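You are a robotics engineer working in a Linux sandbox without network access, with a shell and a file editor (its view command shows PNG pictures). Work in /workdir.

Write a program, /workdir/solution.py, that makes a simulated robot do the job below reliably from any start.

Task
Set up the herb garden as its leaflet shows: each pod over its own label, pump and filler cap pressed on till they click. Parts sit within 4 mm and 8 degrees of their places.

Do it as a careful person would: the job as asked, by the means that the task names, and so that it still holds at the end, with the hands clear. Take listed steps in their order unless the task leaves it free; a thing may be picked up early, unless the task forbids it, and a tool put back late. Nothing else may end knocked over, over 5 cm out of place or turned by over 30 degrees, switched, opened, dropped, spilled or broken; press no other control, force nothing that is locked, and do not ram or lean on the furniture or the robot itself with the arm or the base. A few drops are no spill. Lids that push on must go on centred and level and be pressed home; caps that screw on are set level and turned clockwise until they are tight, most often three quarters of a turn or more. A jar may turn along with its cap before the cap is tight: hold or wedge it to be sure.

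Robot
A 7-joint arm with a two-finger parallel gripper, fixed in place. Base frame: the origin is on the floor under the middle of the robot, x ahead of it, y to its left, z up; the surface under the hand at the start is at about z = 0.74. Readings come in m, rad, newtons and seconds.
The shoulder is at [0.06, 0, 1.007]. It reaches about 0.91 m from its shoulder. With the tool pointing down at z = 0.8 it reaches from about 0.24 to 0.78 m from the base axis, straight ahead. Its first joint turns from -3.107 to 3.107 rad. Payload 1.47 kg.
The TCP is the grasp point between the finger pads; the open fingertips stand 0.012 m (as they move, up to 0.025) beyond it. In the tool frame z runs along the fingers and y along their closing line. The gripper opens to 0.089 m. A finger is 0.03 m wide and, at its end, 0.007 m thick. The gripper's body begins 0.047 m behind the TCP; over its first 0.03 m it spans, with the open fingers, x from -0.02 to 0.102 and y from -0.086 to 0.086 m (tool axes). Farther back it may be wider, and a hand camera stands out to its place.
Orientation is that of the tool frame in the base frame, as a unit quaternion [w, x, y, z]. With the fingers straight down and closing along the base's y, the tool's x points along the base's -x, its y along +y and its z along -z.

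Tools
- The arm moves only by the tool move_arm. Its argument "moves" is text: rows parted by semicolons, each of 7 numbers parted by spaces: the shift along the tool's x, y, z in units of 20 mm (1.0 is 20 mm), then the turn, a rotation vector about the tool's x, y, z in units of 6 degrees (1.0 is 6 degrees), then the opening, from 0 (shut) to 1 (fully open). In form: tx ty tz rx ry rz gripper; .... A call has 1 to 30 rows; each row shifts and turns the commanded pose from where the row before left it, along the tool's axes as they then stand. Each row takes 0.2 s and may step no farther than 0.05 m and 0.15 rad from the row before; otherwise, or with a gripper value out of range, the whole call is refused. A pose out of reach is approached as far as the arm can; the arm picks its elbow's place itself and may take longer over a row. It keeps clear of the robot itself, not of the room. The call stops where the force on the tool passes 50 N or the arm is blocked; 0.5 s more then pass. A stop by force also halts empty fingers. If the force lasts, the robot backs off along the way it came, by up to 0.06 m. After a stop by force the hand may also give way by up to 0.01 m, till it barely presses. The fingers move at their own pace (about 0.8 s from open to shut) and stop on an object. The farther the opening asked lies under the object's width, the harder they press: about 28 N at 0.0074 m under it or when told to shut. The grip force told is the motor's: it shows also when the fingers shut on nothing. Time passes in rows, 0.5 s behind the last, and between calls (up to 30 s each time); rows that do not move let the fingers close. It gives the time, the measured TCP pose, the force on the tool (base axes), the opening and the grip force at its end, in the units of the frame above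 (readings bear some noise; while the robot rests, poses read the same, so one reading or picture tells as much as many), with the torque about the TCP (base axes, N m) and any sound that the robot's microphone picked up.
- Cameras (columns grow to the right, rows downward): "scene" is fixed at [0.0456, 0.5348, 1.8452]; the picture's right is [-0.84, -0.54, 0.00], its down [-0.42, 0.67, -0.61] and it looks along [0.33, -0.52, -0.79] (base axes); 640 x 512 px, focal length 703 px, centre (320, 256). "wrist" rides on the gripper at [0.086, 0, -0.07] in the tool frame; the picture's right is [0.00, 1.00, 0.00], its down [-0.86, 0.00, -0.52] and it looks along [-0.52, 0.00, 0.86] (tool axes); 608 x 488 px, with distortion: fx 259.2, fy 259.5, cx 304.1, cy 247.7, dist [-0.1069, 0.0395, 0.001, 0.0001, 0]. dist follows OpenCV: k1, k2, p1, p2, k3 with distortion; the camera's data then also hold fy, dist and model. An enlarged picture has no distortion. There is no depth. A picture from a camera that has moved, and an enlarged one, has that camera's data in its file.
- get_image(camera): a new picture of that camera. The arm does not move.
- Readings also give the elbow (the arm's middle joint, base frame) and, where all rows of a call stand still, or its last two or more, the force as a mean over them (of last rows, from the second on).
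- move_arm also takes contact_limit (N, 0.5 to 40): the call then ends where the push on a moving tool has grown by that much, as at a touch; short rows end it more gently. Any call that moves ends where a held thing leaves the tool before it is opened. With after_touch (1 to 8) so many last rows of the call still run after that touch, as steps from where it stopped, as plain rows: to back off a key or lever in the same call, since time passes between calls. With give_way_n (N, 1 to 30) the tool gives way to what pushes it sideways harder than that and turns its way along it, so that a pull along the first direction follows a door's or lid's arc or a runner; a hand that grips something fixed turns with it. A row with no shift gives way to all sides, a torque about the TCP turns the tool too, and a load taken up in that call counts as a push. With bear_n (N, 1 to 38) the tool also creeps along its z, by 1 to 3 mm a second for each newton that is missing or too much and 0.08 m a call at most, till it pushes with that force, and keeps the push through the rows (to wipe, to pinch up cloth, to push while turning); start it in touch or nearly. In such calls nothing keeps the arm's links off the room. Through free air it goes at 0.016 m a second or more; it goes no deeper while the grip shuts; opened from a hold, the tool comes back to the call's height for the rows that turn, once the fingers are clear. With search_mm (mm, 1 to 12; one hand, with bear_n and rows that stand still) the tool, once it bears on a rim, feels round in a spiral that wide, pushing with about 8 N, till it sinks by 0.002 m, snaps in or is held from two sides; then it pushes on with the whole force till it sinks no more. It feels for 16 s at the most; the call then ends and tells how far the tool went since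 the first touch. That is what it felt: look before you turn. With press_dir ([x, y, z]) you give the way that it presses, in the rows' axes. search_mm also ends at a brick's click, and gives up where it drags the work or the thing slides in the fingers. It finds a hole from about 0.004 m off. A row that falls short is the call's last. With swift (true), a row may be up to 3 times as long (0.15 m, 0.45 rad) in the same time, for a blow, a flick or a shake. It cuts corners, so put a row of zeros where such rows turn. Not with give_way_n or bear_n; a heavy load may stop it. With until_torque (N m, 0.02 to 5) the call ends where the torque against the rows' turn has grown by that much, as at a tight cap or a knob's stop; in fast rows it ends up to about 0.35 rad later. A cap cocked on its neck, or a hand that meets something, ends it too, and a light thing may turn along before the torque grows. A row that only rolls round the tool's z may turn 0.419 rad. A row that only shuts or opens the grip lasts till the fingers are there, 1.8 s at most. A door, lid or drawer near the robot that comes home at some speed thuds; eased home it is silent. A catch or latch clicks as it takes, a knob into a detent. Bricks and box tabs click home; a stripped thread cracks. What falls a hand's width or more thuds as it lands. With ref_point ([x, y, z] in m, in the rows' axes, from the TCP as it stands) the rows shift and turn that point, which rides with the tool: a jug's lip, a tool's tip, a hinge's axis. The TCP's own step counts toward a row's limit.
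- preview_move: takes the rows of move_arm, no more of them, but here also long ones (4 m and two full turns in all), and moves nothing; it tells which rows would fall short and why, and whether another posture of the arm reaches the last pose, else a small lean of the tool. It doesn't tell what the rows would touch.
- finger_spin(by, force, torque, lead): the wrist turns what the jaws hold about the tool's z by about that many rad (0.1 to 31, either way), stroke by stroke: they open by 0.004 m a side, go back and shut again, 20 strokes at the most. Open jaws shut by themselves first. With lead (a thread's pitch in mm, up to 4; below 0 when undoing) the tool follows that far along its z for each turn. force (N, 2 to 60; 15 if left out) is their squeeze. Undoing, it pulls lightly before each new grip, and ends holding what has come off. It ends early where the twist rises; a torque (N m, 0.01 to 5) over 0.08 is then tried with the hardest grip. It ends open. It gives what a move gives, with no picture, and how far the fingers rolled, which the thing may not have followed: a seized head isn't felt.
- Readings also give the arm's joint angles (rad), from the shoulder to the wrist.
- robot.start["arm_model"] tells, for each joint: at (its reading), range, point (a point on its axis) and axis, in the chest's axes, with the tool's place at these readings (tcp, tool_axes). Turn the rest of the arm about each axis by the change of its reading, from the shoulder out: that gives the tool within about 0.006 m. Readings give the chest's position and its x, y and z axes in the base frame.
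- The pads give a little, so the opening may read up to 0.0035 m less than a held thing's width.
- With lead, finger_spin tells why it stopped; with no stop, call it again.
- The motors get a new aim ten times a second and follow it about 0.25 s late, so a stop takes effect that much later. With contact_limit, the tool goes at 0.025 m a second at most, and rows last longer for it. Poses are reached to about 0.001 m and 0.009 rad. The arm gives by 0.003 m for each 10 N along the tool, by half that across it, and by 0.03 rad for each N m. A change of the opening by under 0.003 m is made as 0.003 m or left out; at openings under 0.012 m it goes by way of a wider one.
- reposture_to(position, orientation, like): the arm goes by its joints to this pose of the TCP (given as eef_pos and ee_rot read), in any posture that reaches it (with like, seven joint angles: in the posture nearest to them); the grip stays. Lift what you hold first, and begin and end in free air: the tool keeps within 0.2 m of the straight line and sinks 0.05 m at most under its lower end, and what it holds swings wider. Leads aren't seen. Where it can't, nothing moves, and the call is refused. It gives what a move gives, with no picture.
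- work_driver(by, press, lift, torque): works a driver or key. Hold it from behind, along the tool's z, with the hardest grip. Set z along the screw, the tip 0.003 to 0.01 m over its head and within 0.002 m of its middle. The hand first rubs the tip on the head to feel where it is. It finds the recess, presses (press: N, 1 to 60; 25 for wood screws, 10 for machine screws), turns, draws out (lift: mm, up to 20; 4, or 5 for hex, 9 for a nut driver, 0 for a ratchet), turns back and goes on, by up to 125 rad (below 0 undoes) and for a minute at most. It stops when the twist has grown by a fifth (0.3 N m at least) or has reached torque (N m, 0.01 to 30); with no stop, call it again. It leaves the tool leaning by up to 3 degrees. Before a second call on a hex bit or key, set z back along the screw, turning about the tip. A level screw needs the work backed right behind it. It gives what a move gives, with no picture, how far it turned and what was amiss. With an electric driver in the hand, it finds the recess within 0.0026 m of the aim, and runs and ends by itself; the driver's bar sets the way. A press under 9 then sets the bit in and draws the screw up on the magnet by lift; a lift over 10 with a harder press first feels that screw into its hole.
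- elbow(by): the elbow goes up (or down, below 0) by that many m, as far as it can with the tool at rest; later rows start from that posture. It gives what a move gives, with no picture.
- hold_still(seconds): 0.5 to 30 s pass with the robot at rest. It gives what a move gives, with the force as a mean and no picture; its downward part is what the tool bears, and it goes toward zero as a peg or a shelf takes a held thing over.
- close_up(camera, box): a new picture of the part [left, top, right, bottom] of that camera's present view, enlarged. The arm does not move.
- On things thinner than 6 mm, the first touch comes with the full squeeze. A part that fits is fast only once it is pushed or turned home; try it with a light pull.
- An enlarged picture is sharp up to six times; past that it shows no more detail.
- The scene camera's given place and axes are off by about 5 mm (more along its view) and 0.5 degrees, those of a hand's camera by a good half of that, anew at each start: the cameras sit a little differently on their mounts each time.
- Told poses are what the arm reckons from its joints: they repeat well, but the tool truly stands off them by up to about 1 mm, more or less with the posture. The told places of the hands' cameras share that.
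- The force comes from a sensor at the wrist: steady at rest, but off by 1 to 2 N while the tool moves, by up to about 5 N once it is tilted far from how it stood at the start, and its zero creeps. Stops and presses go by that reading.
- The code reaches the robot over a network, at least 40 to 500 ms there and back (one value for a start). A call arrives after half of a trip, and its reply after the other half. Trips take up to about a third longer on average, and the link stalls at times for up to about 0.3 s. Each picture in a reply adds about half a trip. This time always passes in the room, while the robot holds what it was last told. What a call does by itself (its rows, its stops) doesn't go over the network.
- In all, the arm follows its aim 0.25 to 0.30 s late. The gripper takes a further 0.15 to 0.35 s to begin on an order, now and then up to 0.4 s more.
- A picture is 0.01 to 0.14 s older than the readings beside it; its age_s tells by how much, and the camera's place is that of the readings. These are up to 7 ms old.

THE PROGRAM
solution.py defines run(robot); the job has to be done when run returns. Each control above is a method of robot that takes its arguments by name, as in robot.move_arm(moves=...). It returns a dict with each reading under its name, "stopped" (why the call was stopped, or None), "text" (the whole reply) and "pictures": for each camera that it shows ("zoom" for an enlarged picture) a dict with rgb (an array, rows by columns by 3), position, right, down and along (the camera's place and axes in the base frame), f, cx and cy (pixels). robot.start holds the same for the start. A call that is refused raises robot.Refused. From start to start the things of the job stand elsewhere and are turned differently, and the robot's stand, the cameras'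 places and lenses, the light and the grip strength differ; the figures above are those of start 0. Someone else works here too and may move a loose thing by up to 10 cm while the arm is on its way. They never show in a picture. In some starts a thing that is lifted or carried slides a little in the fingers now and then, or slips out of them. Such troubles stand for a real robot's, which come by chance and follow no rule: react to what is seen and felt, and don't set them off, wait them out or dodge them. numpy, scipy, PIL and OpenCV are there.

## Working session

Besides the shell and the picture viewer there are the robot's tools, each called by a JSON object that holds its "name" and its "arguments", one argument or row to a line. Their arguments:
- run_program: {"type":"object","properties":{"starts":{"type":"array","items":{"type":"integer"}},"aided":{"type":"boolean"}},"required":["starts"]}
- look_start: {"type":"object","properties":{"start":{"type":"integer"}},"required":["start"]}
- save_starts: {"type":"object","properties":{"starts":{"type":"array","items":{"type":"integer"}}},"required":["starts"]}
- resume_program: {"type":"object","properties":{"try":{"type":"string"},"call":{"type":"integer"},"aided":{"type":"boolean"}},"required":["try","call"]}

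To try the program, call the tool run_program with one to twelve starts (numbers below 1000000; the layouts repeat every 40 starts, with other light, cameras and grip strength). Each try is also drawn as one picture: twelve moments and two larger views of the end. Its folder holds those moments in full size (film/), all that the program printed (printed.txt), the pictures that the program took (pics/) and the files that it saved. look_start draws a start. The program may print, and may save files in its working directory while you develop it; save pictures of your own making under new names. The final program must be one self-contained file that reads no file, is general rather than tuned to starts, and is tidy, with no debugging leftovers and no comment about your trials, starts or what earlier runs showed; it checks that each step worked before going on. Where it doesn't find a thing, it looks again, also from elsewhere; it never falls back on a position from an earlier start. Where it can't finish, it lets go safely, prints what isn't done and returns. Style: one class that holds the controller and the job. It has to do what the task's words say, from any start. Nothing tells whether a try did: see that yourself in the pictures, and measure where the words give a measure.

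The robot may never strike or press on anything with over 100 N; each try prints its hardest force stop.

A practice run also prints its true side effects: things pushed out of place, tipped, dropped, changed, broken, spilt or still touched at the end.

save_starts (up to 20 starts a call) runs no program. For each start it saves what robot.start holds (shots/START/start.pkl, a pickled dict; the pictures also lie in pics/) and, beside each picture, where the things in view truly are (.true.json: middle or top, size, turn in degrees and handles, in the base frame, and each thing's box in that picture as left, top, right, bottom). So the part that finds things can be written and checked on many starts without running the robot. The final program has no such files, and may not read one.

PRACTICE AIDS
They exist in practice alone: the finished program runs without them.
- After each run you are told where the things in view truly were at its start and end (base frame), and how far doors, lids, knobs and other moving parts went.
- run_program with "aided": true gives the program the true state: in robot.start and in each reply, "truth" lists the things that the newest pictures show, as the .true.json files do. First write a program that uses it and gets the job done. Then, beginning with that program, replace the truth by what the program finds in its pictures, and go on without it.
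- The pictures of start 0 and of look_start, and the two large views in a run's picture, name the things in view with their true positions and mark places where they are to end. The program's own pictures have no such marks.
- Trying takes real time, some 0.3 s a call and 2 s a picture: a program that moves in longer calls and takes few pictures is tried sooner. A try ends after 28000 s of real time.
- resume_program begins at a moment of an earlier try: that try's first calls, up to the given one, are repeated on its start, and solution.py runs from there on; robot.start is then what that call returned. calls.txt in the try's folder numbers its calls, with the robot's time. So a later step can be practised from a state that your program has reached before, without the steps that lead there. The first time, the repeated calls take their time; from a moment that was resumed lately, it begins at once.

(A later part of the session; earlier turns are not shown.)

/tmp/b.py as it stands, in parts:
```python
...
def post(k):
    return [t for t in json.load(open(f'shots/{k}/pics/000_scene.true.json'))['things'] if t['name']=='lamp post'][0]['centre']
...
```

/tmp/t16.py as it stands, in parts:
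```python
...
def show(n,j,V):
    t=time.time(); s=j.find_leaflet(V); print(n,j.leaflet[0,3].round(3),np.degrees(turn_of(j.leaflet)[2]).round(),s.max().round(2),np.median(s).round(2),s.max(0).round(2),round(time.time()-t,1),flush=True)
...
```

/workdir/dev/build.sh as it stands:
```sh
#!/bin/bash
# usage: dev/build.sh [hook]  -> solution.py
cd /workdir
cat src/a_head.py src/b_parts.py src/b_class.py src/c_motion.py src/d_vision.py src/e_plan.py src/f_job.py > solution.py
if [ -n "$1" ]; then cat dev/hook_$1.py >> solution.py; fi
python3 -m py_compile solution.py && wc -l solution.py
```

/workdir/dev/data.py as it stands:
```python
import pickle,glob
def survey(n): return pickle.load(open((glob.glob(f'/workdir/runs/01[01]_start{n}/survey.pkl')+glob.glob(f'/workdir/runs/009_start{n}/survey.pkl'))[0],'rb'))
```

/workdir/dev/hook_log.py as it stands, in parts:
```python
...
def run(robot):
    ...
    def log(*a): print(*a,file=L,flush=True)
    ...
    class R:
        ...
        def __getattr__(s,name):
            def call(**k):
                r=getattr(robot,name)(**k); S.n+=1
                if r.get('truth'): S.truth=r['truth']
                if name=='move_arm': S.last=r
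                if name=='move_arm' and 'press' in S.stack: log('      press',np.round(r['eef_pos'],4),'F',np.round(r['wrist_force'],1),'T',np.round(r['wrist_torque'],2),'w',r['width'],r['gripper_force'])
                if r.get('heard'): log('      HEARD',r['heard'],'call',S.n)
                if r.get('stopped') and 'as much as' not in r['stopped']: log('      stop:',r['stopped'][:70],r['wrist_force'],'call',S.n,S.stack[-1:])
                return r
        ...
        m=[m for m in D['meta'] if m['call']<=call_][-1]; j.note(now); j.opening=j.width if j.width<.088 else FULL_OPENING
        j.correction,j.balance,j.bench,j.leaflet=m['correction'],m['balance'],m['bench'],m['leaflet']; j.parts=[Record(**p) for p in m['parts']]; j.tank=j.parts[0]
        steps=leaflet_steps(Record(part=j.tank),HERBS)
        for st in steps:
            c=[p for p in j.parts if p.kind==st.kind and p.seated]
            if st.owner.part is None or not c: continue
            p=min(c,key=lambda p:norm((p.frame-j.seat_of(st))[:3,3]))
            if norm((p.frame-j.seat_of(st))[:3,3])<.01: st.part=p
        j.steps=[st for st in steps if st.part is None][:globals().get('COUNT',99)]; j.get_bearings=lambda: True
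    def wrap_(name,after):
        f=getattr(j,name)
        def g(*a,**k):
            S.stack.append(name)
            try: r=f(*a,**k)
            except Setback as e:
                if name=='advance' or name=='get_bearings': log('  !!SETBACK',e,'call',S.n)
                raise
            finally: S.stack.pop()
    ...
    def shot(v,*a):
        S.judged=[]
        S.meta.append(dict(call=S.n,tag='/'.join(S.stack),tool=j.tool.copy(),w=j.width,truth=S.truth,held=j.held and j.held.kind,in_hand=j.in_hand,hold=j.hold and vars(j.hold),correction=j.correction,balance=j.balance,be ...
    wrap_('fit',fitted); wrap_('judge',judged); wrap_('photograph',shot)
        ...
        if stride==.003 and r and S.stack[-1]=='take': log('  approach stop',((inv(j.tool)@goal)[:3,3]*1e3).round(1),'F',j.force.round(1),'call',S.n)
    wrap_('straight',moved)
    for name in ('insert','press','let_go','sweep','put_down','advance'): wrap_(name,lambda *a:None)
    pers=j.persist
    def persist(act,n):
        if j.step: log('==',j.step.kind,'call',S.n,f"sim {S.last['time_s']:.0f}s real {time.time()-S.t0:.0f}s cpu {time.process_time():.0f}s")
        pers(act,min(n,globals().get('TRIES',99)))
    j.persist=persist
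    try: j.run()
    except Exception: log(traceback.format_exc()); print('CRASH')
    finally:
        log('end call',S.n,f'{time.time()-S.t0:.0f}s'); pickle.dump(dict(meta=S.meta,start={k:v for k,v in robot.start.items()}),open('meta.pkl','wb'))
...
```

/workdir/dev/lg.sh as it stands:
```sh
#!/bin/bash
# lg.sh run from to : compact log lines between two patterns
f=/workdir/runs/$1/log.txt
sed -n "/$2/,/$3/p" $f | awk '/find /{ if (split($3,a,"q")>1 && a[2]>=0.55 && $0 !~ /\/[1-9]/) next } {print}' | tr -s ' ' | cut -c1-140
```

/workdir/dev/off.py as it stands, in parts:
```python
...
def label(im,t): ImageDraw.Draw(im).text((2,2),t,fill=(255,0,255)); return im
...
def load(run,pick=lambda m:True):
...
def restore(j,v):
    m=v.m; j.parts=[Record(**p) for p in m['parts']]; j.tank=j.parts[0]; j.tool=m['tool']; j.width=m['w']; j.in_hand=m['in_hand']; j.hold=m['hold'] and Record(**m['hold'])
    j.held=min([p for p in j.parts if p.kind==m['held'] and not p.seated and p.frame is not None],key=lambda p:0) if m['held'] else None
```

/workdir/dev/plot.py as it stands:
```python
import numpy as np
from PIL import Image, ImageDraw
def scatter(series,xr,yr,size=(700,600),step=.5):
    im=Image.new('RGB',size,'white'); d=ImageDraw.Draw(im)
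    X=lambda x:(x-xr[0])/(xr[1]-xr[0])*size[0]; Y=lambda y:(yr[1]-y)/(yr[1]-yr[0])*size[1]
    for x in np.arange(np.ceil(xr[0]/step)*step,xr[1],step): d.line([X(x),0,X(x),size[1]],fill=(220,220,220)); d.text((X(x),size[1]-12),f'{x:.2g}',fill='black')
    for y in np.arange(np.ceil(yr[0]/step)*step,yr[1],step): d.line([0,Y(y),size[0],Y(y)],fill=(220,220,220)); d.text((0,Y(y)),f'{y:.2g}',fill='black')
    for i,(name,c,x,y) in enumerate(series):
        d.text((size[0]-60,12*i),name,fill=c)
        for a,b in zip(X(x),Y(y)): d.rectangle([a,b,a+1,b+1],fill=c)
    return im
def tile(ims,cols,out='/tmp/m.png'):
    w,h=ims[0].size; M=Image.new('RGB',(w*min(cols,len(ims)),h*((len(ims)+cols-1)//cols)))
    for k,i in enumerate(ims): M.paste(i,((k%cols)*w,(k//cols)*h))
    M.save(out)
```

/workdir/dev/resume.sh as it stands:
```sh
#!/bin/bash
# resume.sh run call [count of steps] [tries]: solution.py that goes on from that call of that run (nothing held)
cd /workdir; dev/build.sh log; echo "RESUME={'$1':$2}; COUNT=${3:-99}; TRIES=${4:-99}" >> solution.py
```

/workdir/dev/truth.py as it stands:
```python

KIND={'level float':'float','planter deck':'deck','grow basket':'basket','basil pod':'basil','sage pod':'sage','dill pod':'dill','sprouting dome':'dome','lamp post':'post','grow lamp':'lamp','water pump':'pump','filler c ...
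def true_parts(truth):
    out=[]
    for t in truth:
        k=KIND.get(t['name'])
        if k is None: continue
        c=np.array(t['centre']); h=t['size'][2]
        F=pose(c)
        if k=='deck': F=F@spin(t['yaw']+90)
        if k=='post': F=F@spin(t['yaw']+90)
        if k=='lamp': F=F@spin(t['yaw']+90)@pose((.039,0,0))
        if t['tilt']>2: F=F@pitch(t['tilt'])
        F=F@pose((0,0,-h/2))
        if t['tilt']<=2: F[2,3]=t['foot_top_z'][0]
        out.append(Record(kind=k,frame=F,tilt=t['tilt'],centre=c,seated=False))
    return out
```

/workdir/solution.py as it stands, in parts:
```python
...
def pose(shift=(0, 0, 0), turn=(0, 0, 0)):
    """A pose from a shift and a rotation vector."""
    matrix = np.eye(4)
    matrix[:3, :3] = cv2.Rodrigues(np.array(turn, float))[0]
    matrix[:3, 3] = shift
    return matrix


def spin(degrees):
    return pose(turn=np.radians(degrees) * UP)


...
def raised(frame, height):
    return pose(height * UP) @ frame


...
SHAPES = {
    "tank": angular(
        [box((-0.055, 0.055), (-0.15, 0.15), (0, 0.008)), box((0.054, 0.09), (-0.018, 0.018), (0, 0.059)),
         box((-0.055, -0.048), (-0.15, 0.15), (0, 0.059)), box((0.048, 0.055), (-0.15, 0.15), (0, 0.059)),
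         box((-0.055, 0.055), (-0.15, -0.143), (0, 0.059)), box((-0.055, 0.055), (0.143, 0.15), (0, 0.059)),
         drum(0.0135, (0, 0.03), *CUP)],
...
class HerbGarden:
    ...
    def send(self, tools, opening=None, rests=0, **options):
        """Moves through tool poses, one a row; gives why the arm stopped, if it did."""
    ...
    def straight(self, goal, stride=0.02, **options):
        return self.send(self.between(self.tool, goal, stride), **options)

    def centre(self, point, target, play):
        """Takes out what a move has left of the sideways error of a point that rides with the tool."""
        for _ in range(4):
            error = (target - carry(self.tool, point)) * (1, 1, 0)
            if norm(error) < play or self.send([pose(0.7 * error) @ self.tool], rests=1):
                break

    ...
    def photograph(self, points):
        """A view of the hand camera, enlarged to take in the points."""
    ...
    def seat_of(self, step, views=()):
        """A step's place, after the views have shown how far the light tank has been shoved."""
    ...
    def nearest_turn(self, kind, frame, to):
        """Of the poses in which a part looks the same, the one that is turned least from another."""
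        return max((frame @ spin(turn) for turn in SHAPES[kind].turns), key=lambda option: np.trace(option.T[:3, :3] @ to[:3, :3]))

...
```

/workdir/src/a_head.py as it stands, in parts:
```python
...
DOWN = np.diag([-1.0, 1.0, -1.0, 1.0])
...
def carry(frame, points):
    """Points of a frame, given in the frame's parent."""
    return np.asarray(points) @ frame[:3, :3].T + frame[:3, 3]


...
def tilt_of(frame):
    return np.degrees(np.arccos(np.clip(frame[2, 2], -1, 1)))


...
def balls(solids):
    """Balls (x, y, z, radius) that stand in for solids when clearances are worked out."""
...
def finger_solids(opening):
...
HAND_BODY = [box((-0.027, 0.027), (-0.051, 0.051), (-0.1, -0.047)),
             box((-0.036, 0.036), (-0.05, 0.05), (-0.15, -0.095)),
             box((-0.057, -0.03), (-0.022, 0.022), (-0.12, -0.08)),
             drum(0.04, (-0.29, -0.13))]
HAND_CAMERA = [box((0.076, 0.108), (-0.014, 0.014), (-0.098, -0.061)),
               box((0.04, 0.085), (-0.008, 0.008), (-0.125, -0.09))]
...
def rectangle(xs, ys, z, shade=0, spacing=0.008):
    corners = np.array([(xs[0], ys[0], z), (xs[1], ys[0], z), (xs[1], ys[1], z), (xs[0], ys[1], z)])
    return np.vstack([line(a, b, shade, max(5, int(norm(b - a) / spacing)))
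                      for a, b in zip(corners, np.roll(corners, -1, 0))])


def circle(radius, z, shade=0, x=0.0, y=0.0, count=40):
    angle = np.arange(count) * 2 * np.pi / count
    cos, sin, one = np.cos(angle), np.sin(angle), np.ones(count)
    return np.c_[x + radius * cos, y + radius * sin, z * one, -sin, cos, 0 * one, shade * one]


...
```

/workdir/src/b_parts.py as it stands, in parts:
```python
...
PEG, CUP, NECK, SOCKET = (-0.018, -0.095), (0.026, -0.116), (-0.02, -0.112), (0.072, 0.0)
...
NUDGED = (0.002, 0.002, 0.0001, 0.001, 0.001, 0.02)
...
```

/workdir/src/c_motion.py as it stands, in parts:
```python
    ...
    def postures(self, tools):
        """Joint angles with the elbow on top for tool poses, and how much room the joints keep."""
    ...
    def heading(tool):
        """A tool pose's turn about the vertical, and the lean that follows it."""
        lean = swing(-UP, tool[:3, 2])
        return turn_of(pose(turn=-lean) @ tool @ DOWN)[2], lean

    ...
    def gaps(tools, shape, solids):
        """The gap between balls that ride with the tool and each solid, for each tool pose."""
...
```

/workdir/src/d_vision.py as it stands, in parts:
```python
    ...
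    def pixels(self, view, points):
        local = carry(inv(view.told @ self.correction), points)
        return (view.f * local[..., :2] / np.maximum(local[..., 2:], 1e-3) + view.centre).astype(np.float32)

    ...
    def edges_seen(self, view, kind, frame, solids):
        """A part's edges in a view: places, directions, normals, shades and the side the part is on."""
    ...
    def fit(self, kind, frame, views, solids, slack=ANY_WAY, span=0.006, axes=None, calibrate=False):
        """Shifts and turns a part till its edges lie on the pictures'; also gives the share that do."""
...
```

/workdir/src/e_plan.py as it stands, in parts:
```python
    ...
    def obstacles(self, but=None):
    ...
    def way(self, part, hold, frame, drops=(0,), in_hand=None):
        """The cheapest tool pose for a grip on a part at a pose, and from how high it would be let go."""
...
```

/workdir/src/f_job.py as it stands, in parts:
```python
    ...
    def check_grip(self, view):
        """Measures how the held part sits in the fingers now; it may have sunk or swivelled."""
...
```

{"name": "resume_program", "arguments": {
  "try": "018_start0",
  "call": 51,
  "aided": true
}}

```text
start 0: the program ran to its end; ended at 142 s after 6 calls; force stops 0; side effects: none; picture: runs/019_start0/film.png
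truly, at the start (base frame, m): level float middle [0.334, -0.463, 0.787], turned -95.0 degrees; planter deck middle [0.283, -0.22, 0.761], turned -90.0 degrees; grow basket middle [0.282, 0.079, 0.773], turned 87.0 degrees; basil pod middle [0.688, 0.063, 0.767], turned -116.0 degrees; sprouting dome middle [0.339, -0.006, 0.764], turned 19.0 degrees; grow basket middle [0.407, 0.129, 0.773], turned -1.0 degrees; sage pod middle [0.507, 0.112, 0.775], turned 5.0 degrees; sprouting dome middle [0.599, -0.152, 0.761], turned -101.0 degrees; grow basket middle [0.46, 0.032, 0.773], turned 168.0 degrees; dill pod middle [0.425, -0.032, 0.775], turned 153.0 degrees; sprouting dome middle [0.603, 0.051, 0.761], turned 62.0 degrees; lamp post middle [0.358, -0.42, 0.843], turned -90.0 degrees; grow lamp middle [0.476, -0.5, 0.762], turned -87.0 degrees; water pump middle [0.268, -0.42, 0.766], turned -90.0 degrees; filler cap middle [0.294, -0.564, 0.756], turned 55.0 degrees; garden kit board middle [0.398, -0.22, 0.756], turned -90.0 degrees
truly, at the end (base frame, m): level float middle [0.334, -0.463, 0.787], turned -95.0 degrees; planter deck middle [0.283, -0.22, 0.761], turned -90.0 degrees; grow basket middle [0.282, 0.079, 0.773], turned 87.0 degrees; basil pod middle [0.688, 0.063, 0.767], turned -116.0 degrees; sprouting dome middle [0.339, -0.006, 0.764], turned 19.0 degrees; grow basket middle [0.407, 0.129, 0.773], turned -1.0 degrees; sage pod middle [0.507, 0.112, 0.775], turned 5.0 degrees; sprouting dome middle [0.599, -0.152, 0.761], turned -101.0 degrees; grow basket middle [0.46, 0.032, 0.773], turned 168.0 degrees; dill pod middle [0.425, -0.032, 0.775], turned 153.0 degrees; sprouting dome middle [0.603, 0.051, 0.761], turned 62.0 degrees; lamp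 post middle [0.358, -0.42, 0.843], turned -90.0 degrees; grow lamp middle [0.476, -0.5, 0.762], turned -87.0 degrees; water pump middle [0.44, -0.315, 0.775], turned 135.0 degrees; filler cap middle [0.294, -0.564, 0.756], turned 55.0 degrees; garden kit board middle [0.398, -0.22, 0.756], turned -90.0 degrees
Looking again: the pump is not where it was.
Stopped: the pump is not where it was. Not in place: post, deck, lamp, cap, float, basil, sage, dill, dome, dome, dome, basket, basket, basket, pump.
```

```bash
cd /workdir; dev/resume.sh 018_start0 51 1 1
```

```text
1287 solution.py
```

{"name": "resume_program", "arguments": {
  "try": "018_start0",
  "call": 51,
  "aided": true
}}

```text
start 0: the program ran to its end; ended at 163 s after 22 calls; force stops 0; side effects: none; picture: runs/020_start0/film.png
truly, at the start (base frame, m): level float middle [0.334, -0.463, 0.787], turned -95.0 degrees; planter deck middle [0.283, -0.22, 0.761], turned -90.0 degrees; grow basket middle [0.282, 0.079, 0.773], turned 87.0 degrees; basil pod middle [0.688, 0.063, 0.767], turned -116.0 degrees; sprouting dome middle [0.339, -0.006, 0.764], turned 19.0 degrees; grow basket middle [0.407, 0.129, 0.773], turned -1.0 degrees; sage pod middle [0.507, 0.112, 0.775], turned 5.0 degrees; sprouting dome middle [0.599, -0.152, 0.761], turned -101.0 degrees; grow basket middle [0.46, 0.032, 0.773], turned 168.0 degrees; dill pod middle [0.425, -0.032, 0.775], turned 153.0 degrees; sprouting dome middle [0.603, 0.051, 0.761], turned 62.0 degrees; lamp post middle [0.358, -0.42, 0.843], turned -90.0 degrees; grow lamp middle [0.476, -0.5, 0.762], turned -87.0 degrees; water pump middle [0.268, -0.42, 0.766], turned -90.0 degrees; filler cap middle [0.294, -0.564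, 0.756], turned 55.0 degrees; garden kit board middle [0.398, -0.22, 0.756], turned -90.0 degrees
truly, at the end (base frame, m): level float middle [0.334, -0.463, 0.787], turned -95.0 degrees; planter deck middle [0.283, -0.22, 0.761], turned -90.0 degrees; grow basket middle [0.282, 0.079, 0.773], turned 87.0 degrees; basil pod middle [0.688, 0.063, 0.767], turned -116.0 degrees; sprouting dome middle [0.339, -0.006, 0.764], turned 19.0 degrees; grow basket middle [0.407, 0.129, 0.773], turned -1.0 degrees; sage pod middle [0.507, 0.112, 0.775], turned 5.0 degrees; sprouting dome middle [0.599, -0.152, 0.761], turned -101.0 degrees; grow basket middle [0.46, 0.032, 0.773], turned 168.0 degrees; dill pod middle [0.425, -0.032, 0.775], turned 153.0 degrees; sprouting dome middle [0.603, 0.051, 0.761], turned 62.0 degrees; lamp post middle [0.358, -0.42, 0.843], turned -90.0 degrees; grow lamp middle [0.476, -0.5, 0.762], turned -87.0 degrees; water pump middle [0.44, -0.316, 0.775], turned 133.0 degrees; filler cap middle [0.294, -0.564, 0.756], turned 55.0 degrees; planter tank middle [0.476, -0.22, 0.778], turned -90.0 degrees
Stopped: a part does not stay in its place. Not in place: post, deck, lamp, cap, float, basil, sage, dill, dome, dome, dome, basket, basket, basket, pump.
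```

```bash
cd /workdir; cat runs/020_start0/log.txt | tr -s ' '
```

```text
labels [] 0s
== pump call 51 sim 129s real 0s cpu 1s
 inspect pump ['q0.66 s0.87'] e[-0. 0.8 0.1] t0.3/0 call 55
 owner s 0.87 e[ 0.8 0.6 -0.1] t0.1/0 yaw0.0
 press [ 0.44 -0.314 0.8847] F [-0.2 0.4 0. ] T [-0.05 -0.03 0. ] w 0.012 0.1
 press [ 0.4394 -0.3141 0.8217] F [-0.1 0.5 -0.3] T [-0.08 -0.02 0.01] w 0.012 0.0
 press [ 0.4399 -0.3146 0.8102] F [-0.2 0.5 0.6] T [-0.05 -0.03 0.01] w 0.012 0.1
 press [ 0.4398 -0.3145 0.8101] F [-0.8 0.6 4.1] T [-0.02 0. 0. ] w 0.012 0.5
 press [ 0.4399 -0.3145 0.81 ] F [-0.6 0.6 5.8] T [-0.07 0.01 0. ] w 0.012 0.1
 press [ 0.4402 -0.3146 0.81 ] F [-1.1 0.8 7.5] T [-0.05 0.01 0. ] w 0.012 0.2
 press [ 0.4404 -0.3149 0.8099] F [-2.7 2.1 11.4] T [-0.03 0.06 0. ] w 0.012 0.3
 press [ 0.4404 -0.3149 0.8098] F [-2.7 1.7 13.2] T [-0.02 0.07 0. ] w 0.012 0.2
 press [ 0.4404 -0.3155 0.8098] F [-2.6 2.9 16.9] T [0.02 0.09 0. ] w 0.0124 0.1
 press [ 0.4403 -0.3155 0.8098] F [-2.5 2.4 18.4] T [0.05 0.08 0. ] w 0.0124 0.5
 press [ 0.4403 -0.3156 0.8097] F [-2.8 2.9 20.1] T [0.08 0.13 0. ] w 0.0124 0.8
 press [ 0.4402 -0.3156 0.8096] F [-3.2 3.1 23.5] T [0.07 0.15 0. ] w 0.0128 1.2
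 press [ 0.4402 -0.3155 0.8096] F [-3. 2.5 24.8] T [0.03 0.14 0.01] w 0.0124 1.1
 press [ 0.4402 -0.3156 0.8095] F [-4.1 3.3 28.7] T [0.12 0.2 0.01] w 0.0128 1.5
 press [ 0.4402 -0.3156 0.8095] F [-3.9 2.6 30.2] T [0.11 0.19 0.01] w 0.0128 1.7
 press [ 0.4359 -0.3113 0.8415] F [-0.3 0.5 -0.5] T [-0.05 -0.04 0.01] w 0.012 0.0
end call 73 38s
```

```bash
cd /workdir; cat > dev/show.py <<'E'
exec(open('/workdir/dev/off.py').read())
# show.py run call call ... : the pictures taken at these calls
calls=[int(c) for c in sys.argv[2:]]; j,V=load(sys.argv[1],lambda m:m['call'] in calls)
tile([label(Image.fromarray(v.raw).resize((456,366)),v.name) for v in V],3)
for v in V: print(v.name,v.m['w'],v.m['tool'][:3,3].round(3))
E
python3 dev/show.py 018_start9 55 72 74
```

```text
55 inspect 0.036 [ 0.539 -0.206  0.854]
72 inspect 0.0076 [ 0.519 -0.215  0.853]
74 inspect 0.0076 [ 0.54  -0.205  0.855]
```

View /tmp/m.png

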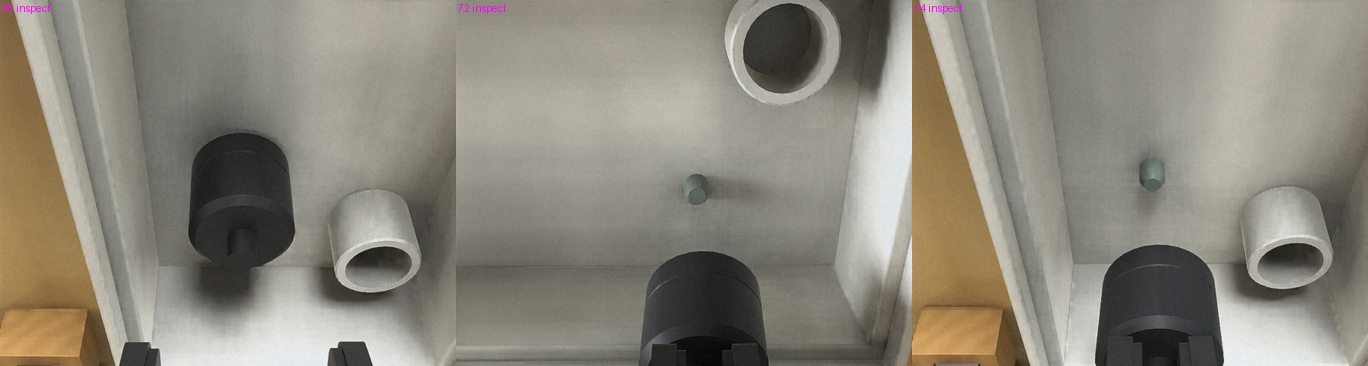

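```bash
cd /workdir; cat > /tmp/t25.py <<'E'
exec(open('/workdir/dev/off.py').read())
ims=[]
for r,k in (('018_start4',0),('018_start4',-1),('018_start7',0)):
    j,V=load(r,lambda m:m['held']=='cap')
    v=V[k]; restore(j,v); deck=[p for p in j.parts if p.kind=='deck'][0]; j.check_grip(v); F=j.tool@j.in_hand
    D,s=j.fit('deck',deck.frame,[v],j.obstacles(deck)+j.load(),NUDGED,.004)
    print(v.name,j.tool[:3,:3].round(2)[:,0],s)
    for c,h in ((carry(D,(*NECK,.012)),.02),(carry(F,(0,0,.008)),.024)):
        q=j.pixels(v,c[None])[0]; kk=h*v.f/norm(c-v.told[:3,3]); b=(q[0]-kk,q[1]-kk,q[0]+kk,q[1]+kk)
        im=Image.fromarray(v.raw).transform((440,440),Image.EXTENT,b,Image.BICUBIC); dr=ImageDraw.Draw(im)
        P=np.vstack([j.edges_seen(v,'cap',F,[])[0],carry(D,np.vstack([circle(.009,.014,0,*NECK),circle(.012,.014,0,*NECK),circle(.012,.006,0,*NECK)])[:,:3])])
        for p in j.pixels(v,P):
            u,w=(p+.5-b[:2])*440/(2*kk); dr.rectangle([u-1,w-1,u,w],fill=(255,0,255))
        ims.append(im)
tile(ims[::2]+ims[1::2],3)
E
python3 /tmp/t25.py
```

```text
318 insert [ 1.  0. -0.] 0.7931034482758621
516 insert [-1.    0.01 -0.  ] 0.7727272727272727
323 insert [ 1.   -0.01  0.  ] 0.8333333333333334
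```

View /tmp/m.png

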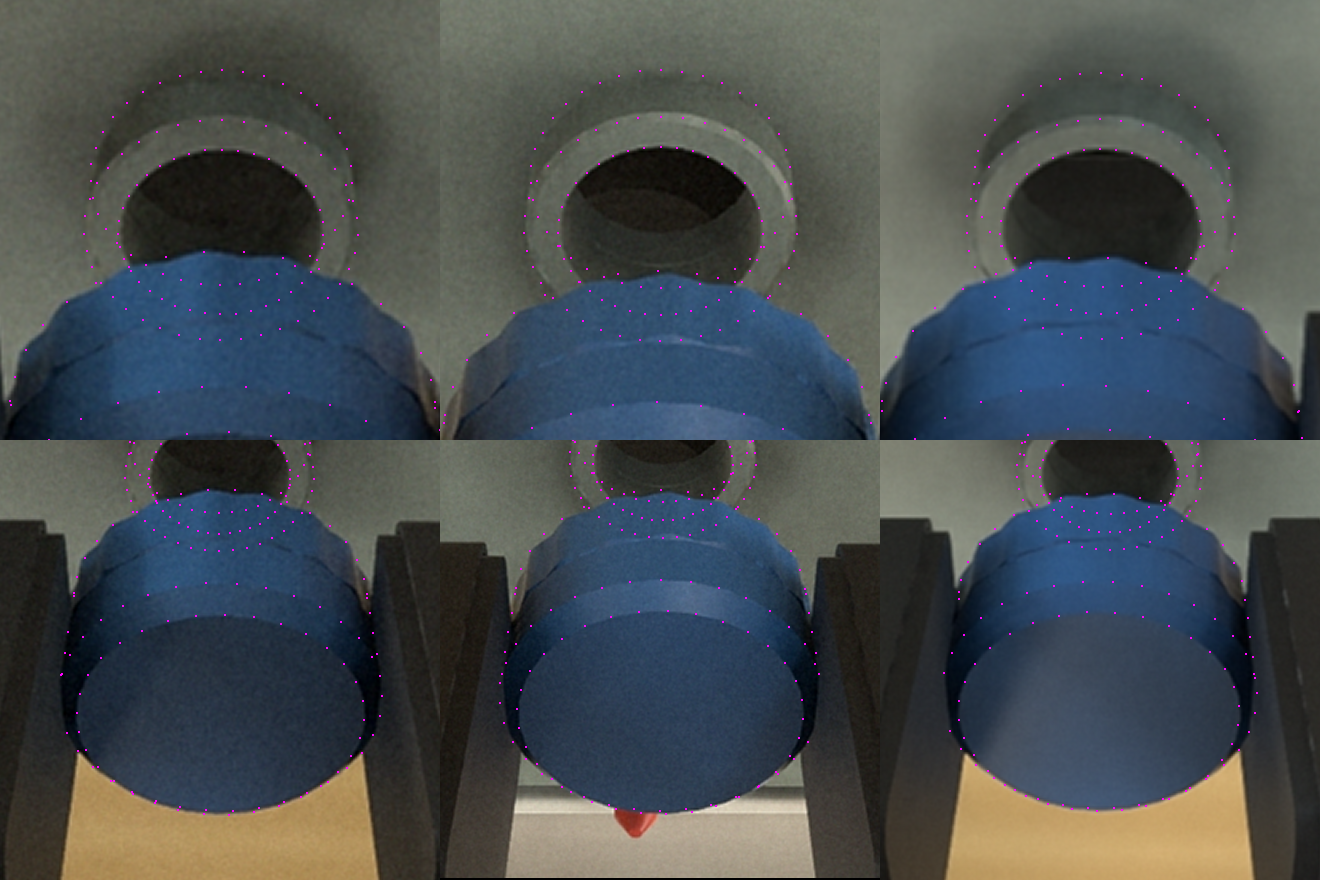

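```bash
cd /workdir; python3 - <<'E'
p='dev/hook_log.py'
s=open(p).read()
s=s.replace("j.get_bearings=lambda: True\n","""j.get_bearings=lambda: True; j.step=j.steps[0]
        if m['held']:
            j.held=min([p for p in j.parts if p.kind==m['held'] and not p.seated and p.frame is not None],key=lambda p:norm((p.frame-j.seat_of(j.step))[:3,3])); j.in_hand=m['in_hand']; j.hold=Record(**m['hold']); j.opening=j.hold.width-(.004 if SHAPES[m['held']].round else .008); j.taken_at=j.held.frame@inv(j.in_hand)
""")
s=s.replace("    try: j.run()","    S.stack.append('top')\n    try: globals()['experiment'](j,log) if 'experiment' in globals() else j.run()").replace("tag='/'.join(S.stack)","tag='/'.join(S.stack[1:])")
open(p,'w').write(s)
E
dev/resume.sh 018_start4 318; cat >> solution.py <<'E'
def experiment(j,log):
    step=j.step; part=j.held
    view=j.photograph(np.vstack([carry(j.seat_of(step),SHAPES['cap'].edges[:,:3]),carry(j.tool@j.in_hand,SHAPES['cap'].edges[:,:3])])); j.check_grip(view)
    seat=j.nearest_turn('cap',j.seat_of(step,[view]),j.tool@j.in_hand)
    def st(t):
        F=j.tool@j.in_hand; log('   ',t,((F-seat)[:3,3]*1e3).round(1),'F',j.force.round(1))
    for off in ((0,0),(.8,0),(-.8,0),(0,.8),(0,-.8),(1.2,1.2),(-1.2,-1.2),(1.2,-1.2),(-1.2,1.2)):
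        log('offset',off); s2=pose(np.array([*off,0])/1000)@seat
        j.straight(raised(s2,.013)@inv(j.in_hand),rests=1); j.centre(j.in_hand[:3,3],s2[:3,3],.0003)
        j.straight(raised(j.tool,-.018),.003,contact_limit=4); st('touch')
        if ((j.tool@j.in_hand)-seat)[2,3]>.004:
            T=raised(j.tool,-.003)
            j.send([T],rests=1); st('load')
            j.send([j.tool@spin(a) for a in (7,14,7,0,-7,-14,-7,0)],rests=1); st('twist')
        j.straight(raised(j.tool,.015))
E
```

```text
1290 solution.py
```

{"name": "resume_program", "arguments": {
  "try": "018_start4",
  "call": 318,
  "aided": true
}}

```text
start 4: the program ran to its end; ended at 869 s after 69 calls; force stops 0; side effects: hg stopper is still touched; picture: runs/021_start4/film.png
truly, at the start (base frame, m): level float middle [0.316, -0.519, 0.787], turned 30.0 degrees; planter deck middle [0.383, -0.17, 0.761], turned -90.0 degrees; grow basket middle [0.314, 0.147, 0.773], turned -115.0 degrees; basil pod middle [0.684, 0.011, 0.775], turned -127.0 degrees; sprouting dome middle [0.368, 0.065, 0.764], turned -90.0 degrees; grow basket middle [0.452, 0.164, 0.773], turned -90.0 degrees; sage pod middle [0.457, 0.006, 0.775], turned -99.0 degrees; sprouting dome middle [0.453, 0.065, 0.764], turned -90.0 degrees; grow basket middle [0.538, 0.15, 0.773], turned -90.0 degrees; dill pod middle [0.724, 0.161, 0.754], turned -93.0 degrees; sprouting dome middle [0.58, 0.038, 0.764], turned -9.0 degrees; lamp post middle [0.458, -0.37, 0.843], turned -90.0 degrees; grow lamp middle [0.568, -0.439, 0.762], turned 0.0 degrees; water pump middle [0.312, -0.352, 0.766], turned -58.0 degrees; filler cap middle [0.437, -0.537, 0.756], turned 160.0 degrees; garden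 kit board middle [0.498, -0.17, 0.756], turned -90.0 degrees
truly, at the end (base frame, m): level float middle [0.584, -0.286, 0.795], turned 165.0 degrees; planter deck middle [0.557, -0.17, 0.813], turned -90.0 degrees; grow basket middle [0.558, -0.215, 0.793], turned 80.0 degrees; basil pod middle [0.557, -0.075, 0.799], turned -24.0 degrees; sprouting dome middle [0.558, -0.214, 0.825], turned 149.0 degrees; grow basket middle [0.558, -0.145, 0.793], turned 75.0 degrees; sage pod middle [0.558, -0.146, 0.799], turned 34.0 degrees; sprouting dome middle [0.558, -0.144, 0.825], turned 104.0 degrees; grow basket middle [0.558, -0.074, 0.793], turned 135.0 degrees; dill pod middle [0.558, -0.213, 0.799], turned 135.0 degrees; sprouting dome middle [0.558, -0.073, 0.825], turned 171.0 degrees; lamp post middle [0.458, -0.37, 0.843], turned -90.0 degrees; grow lamp middle [0.568, -0.439, 0.762], turned 0.0 degrees; filler cap middle [0.539, -0.281, 0.834], turned 107.0 degrees; planter tank middle [0.576, -0.17, 0.778], turned -90.0 degrees; garden kit board middle [0.498, -0.17, 0.756], turned -90.0 degrees
```

```bash
cd /workdir; cat runs/021_start4/log.txt | tr -s ' '
```

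```text
 grip s 0.9 e[-0.8 0.3 0.1] t0.1/1 vs plan [-0.6 -0.3 -0.8] [0.2 0.2 0. ]
 owner s 0.75 e[-0. -0.1 0.1] t0.1/0 yaw-0.2
offset (0, 0)
 touch [-0.1 -0.5 6.9] F [-0.1 -0.6 0.6]
 load [ 0.2 -0.7 6.9] F [-1.8 0.4 5.2]
 twist [-0.6 -0.1 3.1] F [-0.3 -0.5 0. ]
offset (0.8, 0)
 touch [ 1. -0.4 6.2] F [-0.3 -0.3 0.5]
 load [ 1.5 -0.7 6.1] F [-1.3 0.3 4.7]
 twist [0.4 0. 3.1] F [-0.3 -0.6 0.2]
offset (-0.8, 0)
 touch [-0.4 -0.5 7.9] F [-0.2 -0.4 -0.2]
 load [-0.8 -0.4 5.3] F [-0.2 -0.5 0. ]
 twist [-1. -0.5 5.6] F [-0.3 -0.3 0. ]
offset (0, 0.8)
 touch [0.8 0.8 6.3] F [-0.2 -0.5 0.5]
 load [1. 0.4 6.2] F [-0.1 -0.1 4.1]
 twist [0.6 1. 2.6] F [-0.3 -0.3 0.1]
offset (0, -0.8)
 touch [-0.4 -0.7 8.2] F [-0.2 -0.3 -0.2]
 load [ 0.6 -1.7 7.9] F [-1.3 0.3 4.3]
 twist [-0.1 -1.2 7.1] F [-1. 0. 4.2]
offset (1.2, 1.2)
 touch [1.5 1. 4.8] F [-0.1 -0.6 0.5]
 load [1.8 0.8 4.6] F [-1.6 0. 4.6]
 twist [1.5 0.1 3.1] F [-0.4 -0.6 2.9]
offset (-1.2, -1.2)
 touch [-0.9 -1.3 9.1] F [-0.4 -0.2 0.5]
 load [-0.2 -1.8 8.6] F [-0.9 0.2 4. ]
 twist [-1.3 -0.5 6.9] F [0.2 0.1 3. ]
offset (1.2, -1.2)
 touch [ 1.4 -1. 5.8] F [-0.3 -0.5 0.5]
 load [ 1.9 -1. 5.6] F [-1.3 0.5 4.6]
 twist [ 2.2 -1.1 5.2] F [-1.5 0.3 5.1]
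offset (-1.2, 1.2)
 touch [-0.7 1. 6.7] F [-0.5 -0.2 1. ]
 load [-0. 0.6 6.5] F [-0.6 0.3 4.4]
 twist [-1.3 0.7 4.1] F [-0.5 -0.7 -0.1]
end call 387 193s
```

```bash
cd /workdir; dev/lg.sh 018_start11 '== lamp' 'end call' | head -6; dev/lg.sh 018_start14 '== sage' 'end call' | grep -v 'owner\|grip s' | head -60 ; tail -30 runs/018_start14/calls.txt | head -3
```

```text
== lamp call 403 sim 1067s real 1865s cpu 270s
 inspect lamp ['q0.98 s0.98'] e[-1.1 0.8 -1.7] t0.2/0 yaw-0.3 call 407
 plan inf False
 detour inf False
 !!SETBACK the hand cannot get at the lamp call 407
 leaflet [ 0.188 0.03 -0.008] -1.5 views 10
== sage call 233 sim 554s real 819s cpu 78s
 inspect sage ['q0.74 s0.93'] e[ 0.3 -0.2 0.9] t0.4/0 call 237
 plan 0.9 (0.0, 0)
 took s 0.95 w 0.0292 18.1 call 243
 down to 10.6 F [ 0.1 0.3 -0.2]
 inspect sage ['q0.47 s0.75'] e[-0.5 2.5 2. ] t4.1/0 call 254
 plan inf False
 detour inf False
 !!SETBACK the hand cannot get at the sage call 254
 leaflet [ 0.186 0.03 -0.008] 0.0 views 8
 find dill q0.51 e[-1.5 -1. -1.1] t0.3/0
 inspect sage ['q0.51 s0.85'] e[-1.3 0.1 -0.9] t0.3/0 call 283
== dill call 283 sim 722s real 1268s cpu 208s
 inspect dill ['q0.63 s0.88'] e[-1.6 -0.8 -1.7] t0.5/0 call 287
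 plan 0.9 (0.0, 1)
 took s 0.9 w 0.0297 17.6 call 292
 down to 9.0 F [ 0.3 0.1 -0.1]
 inspect dill ['q0.51 s0.87'] e[-1.6 -0.3 -0.8] t0.4/0 call 302
== dome call 302 sim 767s real 1313s cpu 211s
 inspect dome ['q0.74 s0.84'] e[-0.7 -0.7 -1.4] t0.3/0 call 306
 plan 0.6 (0.0, 0)
 took s 0.83 w 0.0467 11.7 call 312
 down to -1.5 F [-0.1 0.2 -0.3]
 inspect dome ['q0.48 s0.85'] e[-1.2 0.2 -2.5] t1.1/0 call 326
== dome call 326 sim 823s real 1374s cpu 215s
 inspect dome ['q0.78 s0.86'] e[-1.2 -0.5 -2.3] t0.3/0 call 330
 plan 0.7 (0.0, 0)
 took s 0.77 w 0.0467 11.6 call 335
 down to 3.3 F [-0.1 0. 0. ]
 inspect dome ['q0.55 s0.90'] e[-1.6 0.1 -2.1] t0.3/0 call 346
== dome call 346 sim 874s real 1431s cpu 219s
 inspect dome ['q0.75 s0.84'] e[-0.6 -1.3 -1.2] t0.4/0 call 350
 plan 0.8 (0.0, 0)
 took s 0.8 w 0.0467 11.9 call 355
 down to 6.8 F [-0.2 0.3 0.7]
 inspect dome ['q0.54 s0.88'] e[-1.3 0.3 -2.1] t0.5/0 call 367
== cap call 367 sim 922s real 1486s cpu 223s
 !!SETBACK the arm did not get there (out of reach) call 373
 leaflet [ 0.188 0.03 -0.008] 0.0 views 8
 !!SETBACK the arm did not get there (out of reach) call 430
 leaflet [ 0.188 0.03 -0.008] 0.0 views 8
 !!SETBACK the arm did not get there (out of reach) call 458
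 leaflet [ 0.188 0.03 -0.008] 0.0 views 8
 !!SETBACK the arm did not get there (out of reach) call 486
 leaflet [ 0.188 0.03 -0.008] 0.0 views 8
 !!SETBACK the arm did not get there (out of reach) call 514
 leaflet [ 0.188 0.03 -0.008] 0.0 views 8
 !!SETBACK the arm did not get there (out of reach) call 542
 leaflet [ 0.188 0.03 -0.008] 0.0 views 8
 !!SETBACK the arm did not get there (out of reach) call 570
 leaflet [ 0.188 0.03 -0.008] 0.0 views 8
 !!SETBACK the arm did not get there (out of reach) call 598
 leaflet [ 0.188 0.03 -0.008] 0.0 views 8
 !!SETBACK the arm did not get there (out of reach) call 625
 leaflet [ 0.188 0.03 -0.008] 0.0 views 8
 !!SETBACK the arm did not get there (out of reach) call 653
 leaflet [ 0.188 0.03 -0.008] 0.0 views 8
 !!SETBACK the arm did not get there (out of reach) call 681
 leaflet [ 0.188 0.03 -0.008] 0.0 views 8
 !!SETBACK the arm did not get there (out of reach) call 709
766 1661.5 s move_arm
767 1668.3 s move_arm
768 1669.7 s move_arm
```

```bash
cd /workdir; cat > /tmp/t26.py <<'E'
exec(open('/workdir/dev/off.py').read())
j,V=load('018_start11',lambda m:m['tag'].endswith('inspect')); v=V[-1]; restore(j,v); j.leaflet=v.m['leaflet']
lamp=[p for p in j.parts if p.kind=='lamp'][0]; post=[p for p in j.parts if p.kind=='post'][0]; seat=post.frame@pose((0,0,.168)); S=j.obstacles(lamp)
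print(lamp.frame.round(3),seat.round(3))
for h in SHAPES['lamp'].grips:
    o=[]
    for F in (lamp.frame,seat):
        T=(F@h.tool)[None]; sh=balls(finger_solids(h.width)+finger_solids(h.width+.008)+HAND_BODY+HAND_CAMERA); q,room=j.postures(T)
        o.append(f"cost {j.way(lamp,h,F).cost:.1f} room {room[0]:.2f} q4 {q[0,3]:.2f} q6 {q[0,5]:.2f} q7 {q[0,6]:.2f} gap {j.gaps(T,sh,S).min()*1e3:.0f}")
    print(h.point,round(h.cost,2),' | '.join(o))
print(j.robot.start['arm_model']['range'])
E
python3 /tmp/t26.py
```

```text
[[ 0.674 -0.738  0.005  0.686]
 [ 0.738  0.674  0.002 -0.517]
 [-0.005  0.002  1.     0.747]
 [ 0.     0.     0.     1.   ]] [[ 1.     0.001  0.002  0.679]
 [-0.001  1.    -0.    -0.27 ]
 [-0.002  0.     1.     0.937]
 [ 0.     0.     0.     1.   ]]
[-0.034  0.     0.008] 0.0 cost inf room -1.00 q4 0.75 q6 1.15 q7 1.58 gap 4 | cost 0.1 room 0.34 q4 1.15 q6 1.35 q7 2.71 gap 10
[-0.034  0.     0.008] 0.0 cost inf room -1.00 q4 0.75 q6 1.15 q7 -1.56 gap 4 | cost 0.0 room 0.57 q4 1.15 q6 1.35 q7 -0.43 gap 10
[-0.034  0.     0.008] 0.38 cost inf room -1.00 q4 0.75 q6 1.16 q7 1.42 gap 1 | cost 0.3 room 0.46 q4 1.58 q6 0.92 q7 2.60 gap 10
[-0.034  0.     0.008] 0.38 cost inf room -1.00 q4 0.75 q6 1.16 q7 -1.72 gap 1 | cost 0.3 room 0.77 q4 1.58 q6 0.92 q7 -0.54 gap 10
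[-0.073  0.032  0.008] 1.0 cost inf room -1.00 q4 0.75 q6 1.16 q7 -0.04 gap 4 | cost 0.5 room 0.89 q4 1.47 q6 1.24 q7 1.16 gap 30
[-0.073  0.032  0.008] 1.0 cost inf room -1.00 q4 0.75 q6 1.16 q7 3.10 gap 4 | cost 0.5 room 0.89 q4 1.47 q6 1.24 q7 -1.98 gap 30
[-0.073 -0.032  0.008] 1.0 cost inf room -1.00 q4 0.75 q6 1.13 q7 -0.04 gap 4 | cost 0.5 room 0.72 q4 1.30 q6 1.30 q7 1.07 gap 30
[-0.073 -0.032  0.008] 1.0 cost inf room -1.00 q4 0.75 q6 1.13 q7 3.11 gap 4 | cost 0.5 room 0.72 q4 1.30 q6 1.30 q7 -2.07 gap 30
[-0.073  0.032  0.008] 1.38 cost inf room 0.18 q4 0.76 q6 0.90 q7 -0.05 gap 1 | cost 0.7 room 0.95 q4 1.62 q6 1.10 q7 1.38 gap 30
[-0.073  0.032  0.008] 1.38 cost inf room -1.00 q4 0.75 q6 1.40 q7 -0.03 gap 1 | cost 0.7 room 0.69 q4 1.27 q6 1.44 q7 1.02 gap 29
[-0.073  0.032  0.008] 1.38 cost inf room -1.00 q4 0.75 q6 1.40 q7 3.11 gap 1 | cost 0.7 room 0.69 q4 1.27 q6 1.44 q7 -2.12 gap 29
[-0.073  0.032  0.008] 1.38 cost inf room -0.04 q4 0.76 q6 0.90 q7 3.09 gap 1 | cost 0.7 room 0.95 q4 1.62 q6 1.10 q7 -1.77 gap 30
[-0.073 -0.032  0.008] 1.38 cost inf room -1.00 q4 0.75 q6 0.86 q7 -0.04 gap 1 | cost 0.7 room 0.93 q4 1.51 q6 1.10 q7 1.26 gap 29
[-0.073 -0.032  0.008] 1.38 cost inf room -1.00 q4 0.75 q6 1.38 q7 -0.03 gap 1 | cost 0.7 room 0.42 q4 1.00 q6 1.56 q7 0.96 gap 30
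[-0.073 -0.032  0.008] 1.38 cost inf room -1.00 q4 0.75 q6 1.38 q7 3.11 gap 1 | cost 0.7 room 0.42 q4 1.00 q6 1.56 q7 -2.18 gap 30
[-0.073 -0.032  0.008] 1.38 cost inf room -1.00 q4 0.75 q6 0.86 q7 3.10 gap 1 | cost 0.7 room 0.93 q4 1.51 q6 1.10 q7 -1.88 gap 29
[[-3.05433, 3.05433], [-2.02458, 2.05949], [-3.05433, 3.05433], [-0.05236, 3.15905], [-3.05433, 3.05433], [-1.65806, 3.10669], [-3.05433, 3.05433]]
```

```bash
cd /workdir; python3 - <<'E'
p='dev/hook_log.py'
s=open(p).read()
s=s.replace("""                if r.get('heard'):""","""                if name=='move_arm' and 'out of reach' in r['text']: log('      REACH call',S.n,S.stack[-1:],'q',np.round(r['joint angles'],2),np.round(r['eef_pos'],3),[l for l in r['text'].splitlines() if 'reach' in l][0][:200])
                if r.get('heard'):""")
open(p,'w').write(s)
E
grep -h 'calib\|leaflet' runs/018_start*/log.txt | awk '/calib/{print; getline; print}' | paste - - | tr -s ' '; dev/resume.sh 018_start14 367 1 1; cat > /tmp/t27.py <<'E'
exec(open('/workdir/dev/off.py').read())
j,V=load('018_start14',lambda m:m['call']<40 or 360<m['call']<440)
for v in V:
    q,room=j.postures(v.m['tool'][None]); print(v.name,v.m['tool'][:3,3].round(3),'head %.0f lean %.0f'%(np.degrees(j.heading(v.m['tool'])[0]),tilt_of(v.m['tool']@DOWN)),q[0].round(2),room.round(2))
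E
python3 /tmp/t27.py
```

```text
calib 0.91 [ 0.1 -1.1 -6.5] [0.25 0.12 0.29] [ 0.4584 -0.2188 0.7479]	 leaflet [ 0.19 0.03 -0.008] 0.0 views 10
calib 0.98 [ 0.3 1.2 -4.9] [-0.02 0.22 -0.15] [ 0.5587 -0.2711 0.7484]	 leaflet [ 0.186 0.03 -0.008] 0.0 views 10
calib 0.96 [-0. -0.2 0.3] [-0.01 -0.35 -0.4 ] [ 0.6068 -0.2698 0.7466]	 leaflet [ 0.188 0.03 -0.008] -1.5 views 10
calib 0.92 [ 3. -2. 3.2] [-0.19 0.17 0.01] [ 0.4581 -0.1698 0.748 ]	 leaflet [ 0.17 0.03 -0.008] 0.0 views 10
calib 0.92 [ 2.1 -0.6 1.7] [-0.17 -0.06 0.21] [ 0.558 -0.07 0.748]	 leaflet [ 0.188 0.03 -0.008] 0.0 views 10
calib 0.93 [-1.9 -1.9 2.5] [-0.44 0.17 0.05] [ 0.6085 -0.0698 0.7484]	 leaflet [ 0.168 0.03 -0.008] 4.5 views 10
calib 0.92 [-0.1 -2.5 3. ] [ 0.15 -0.05 -0.29] [ 0.5575 -0.1696 0.7479]	 leaflet [ 0.178 0.03 -0.008] -3.0 views 10
calib 0.93 [ 0.2 -3.7 -3.7] [ 0.32 -0.13 -0.24] [ 0.508 -0.119 0.748]	 leaflet [ 0.182 0.03 -0.008] 1.5 views 8
calib 0.94 [2.7 0. 0.2] [ 0.13 -0.21 0.03] [ 0.5091 -0.0702 0.7486]	 leaflet [ 0.184 0.03 -0.008] -1.5 views 10
calib 0.91 [-2.8 -1.6 -3.8] [ 0.24 -0.11 -0.09] [ 0.5578 -0.1191 0.748 ]	 leaflet [ 0.176 0.03 -0.008] 0.0 views 8
1291 solution.py
2 get_bearings [ 0.492 -0.106  1.048] head 89 lean 18 [-0.12 -0.25  0.    2.13 -0.3   1.12  1.59] [0.97]
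4 sweep [ 0.42  -0.314  1.044] head 88 lean 24 [-0.67 -0.29  0.    2.25 -0.19  0.79  1.04] [0.64]
6 sweep [ 0.422 -0.16   1.047] head 88 lean 22 [-0.3  -0.53  0.    2.42 -0.29  0.96  1.43] [0.74]
8 sweep [ 0.421 -0.006  1.05 ] head 88 lean 20 [ 0.17 -0.56  0.    2.38 -0.34  1.17  1.89] [0.78]
10 sweep [0.42  0.146 1.051] head 89 lean 19 [ 0.57 -0.37  0.    2.21 -0.34  1.26  2.26] [0.79]
12 sweep [0.42  0.3   1.055] head 88 lean 17 [ 0.84 -0.05  0.    1.87 -0.31  1.33  2.53] [0.53]
15 sweep [0.58  0.174 1.042] head -91 lean 21 [ 0.17  0.25  0.    1.54  0.37  1.4  -1.46] [0.96]
17 sweep [0.581 0.02  1.046] head -91 lean 19 [-0.1   0.25  0.    1.52  0.31  1.52 -1.7 ] [0.94]
19 sweep [ 0.58  -0.134  1.048] head -91 lean 17 [-0.36  0.38  0.    1.31  0.23  1.65 -1.91] [0.73]
21 sweep [ 0.577 -0.28   1.052] head -91 lean 13 [-0.56  0.66  0.    0.84  0.14  1.83 -2.09] [0.26]
23 sweep [ 0.559 -0.377  1.068] head -90 lean 2 [-0.64  0.67  0.    0.8  -0.01  1.7  -2.21] [0.22]
25 get_bearings [ 0.51  -0.07   0.888] head -45 lean 0 [-0.15  0.05  0.    2.22  0.    0.87 -2.51] [0.54]
27 get_bearings [ 0.56  -0.07   0.888] head -135 lean 0 [-0.14  0.2   0.    2.03 -0.    0.91 -0.92] [0.76]
29 get_bearings [ 0.56  -0.07   0.888] head 135 lean 0 [-0.14  0.2   0.    2.03 -0.    0.91  0.64] [0.76]
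31 get_bearings [ 0.51  -0.07   0.888] head 45 lean 0 [-0.16  0.05  0.    2.22  0.01  0.87  2.2 ] [0.72]
33 inspect [ 0.701 -0.254  0.845] head 30 lean 0 [-0.38  0.93  0.    1.01 -0.01  1.21  2.24] [0.43]
36 inspect [ 0.678 -0.258  0.847] head -60 lean 20 [-0.35  0.63  0.    1.6  -0.36  0.67 -2.18] [0.52]
39 take [ 0.684 -0.264  0.836] head 15 lean 0 [-0.4   0.87  0.    1.14 -0.    1.13  2.48] [0.56]
365 inspect [ 0.566 -0.132  0.912] head -60 lean 0 [-0.25  0.23  0.    1.92 -0.    1.   -2.35] [0.71]
367 inspect [ 0.536 -0.115  0.913] head 180 lean 0 [-0.24  0.12  0.    2.05 -0.    0.96 -0.23] [0.81]
370 inspect [ 0.421 -0.435  0.836] head -180 lean 0 [-0.88  0.46  0.    1.82 -0.    0.86 -0.89] [0.71]
394 sweep [ 0.58  -0.012  1.046] head -91 lean 19 [-0.16  0.25  0.    1.5   0.29  1.54 -1.74] [0.92]
396 sweep [ 0.578 -0.134  1.048] head -91 lean 17 [-0.36  0.37  0.    1.31  0.23  1.65 -1.92] [0.73]
406 sweep [ 0.419 -0.355  1.045] head 88 lean 25 [-0.74 -0.21  0.    2.18 -0.18  0.76  0.97] [0.61]
408 sweep [ 0.419 -0.18   1.047] head 88 lean 22 [-0.36 -0.52  0.    2.41 -0.27  0.94  1.37] [0.75]
410 sweep [ 0.418 -0.008  1.049] head 88 lean 21 [ 0.16 -0.57  0.    2.4  -0.34  1.16  1.88] [0.76]
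412 sweep [0.417 0.167 1.052] head 88 lean 19 [ 0.62 -0.34  0.    2.18 -0.34  1.27  2.31] [0.74]
414 sweep [0.418 0.341 1.055] head 88 lean 17 [ 0.9   0.05  0.    1.75 -0.31  1.37  2.57] [0.49]
417 sweep [0.578 0.214 1.041] head -91 lean 22 [ 0.24  0.27  0.    1.52  0.39  1.37 -1.4 ] [0.94]
419 sweep [0.578 0.041 1.045] head -91 lean 19 [-0.07  0.22  0.    1.55  0.32  1.49 -1.67] [0.97]
421 sweep [ 0.578 -0.133  1.048] head -91 lean 17 [-0.36  0.37  0.    1.32  0.23  1.64 -1.92] [0.74]
434 sweep [ 0.419 -0.314  1.045] head 88 lean 24 [-0.67 -0.29  0.    2.26 -0.19  0.79  1.04] [0.64]
436 sweep [ 0.42  -0.16   1.047] head 88 lean 22 [-0.3  -0.54  0.    2.42 -0.3   0.97  1.44] [0.74]
438 sweep [ 0.418 -0.006  1.05 ] head 88 lean 21 [ 0.17 -0.57  0.    2.4  -0.34  1.16  1.88] [0.76]
```

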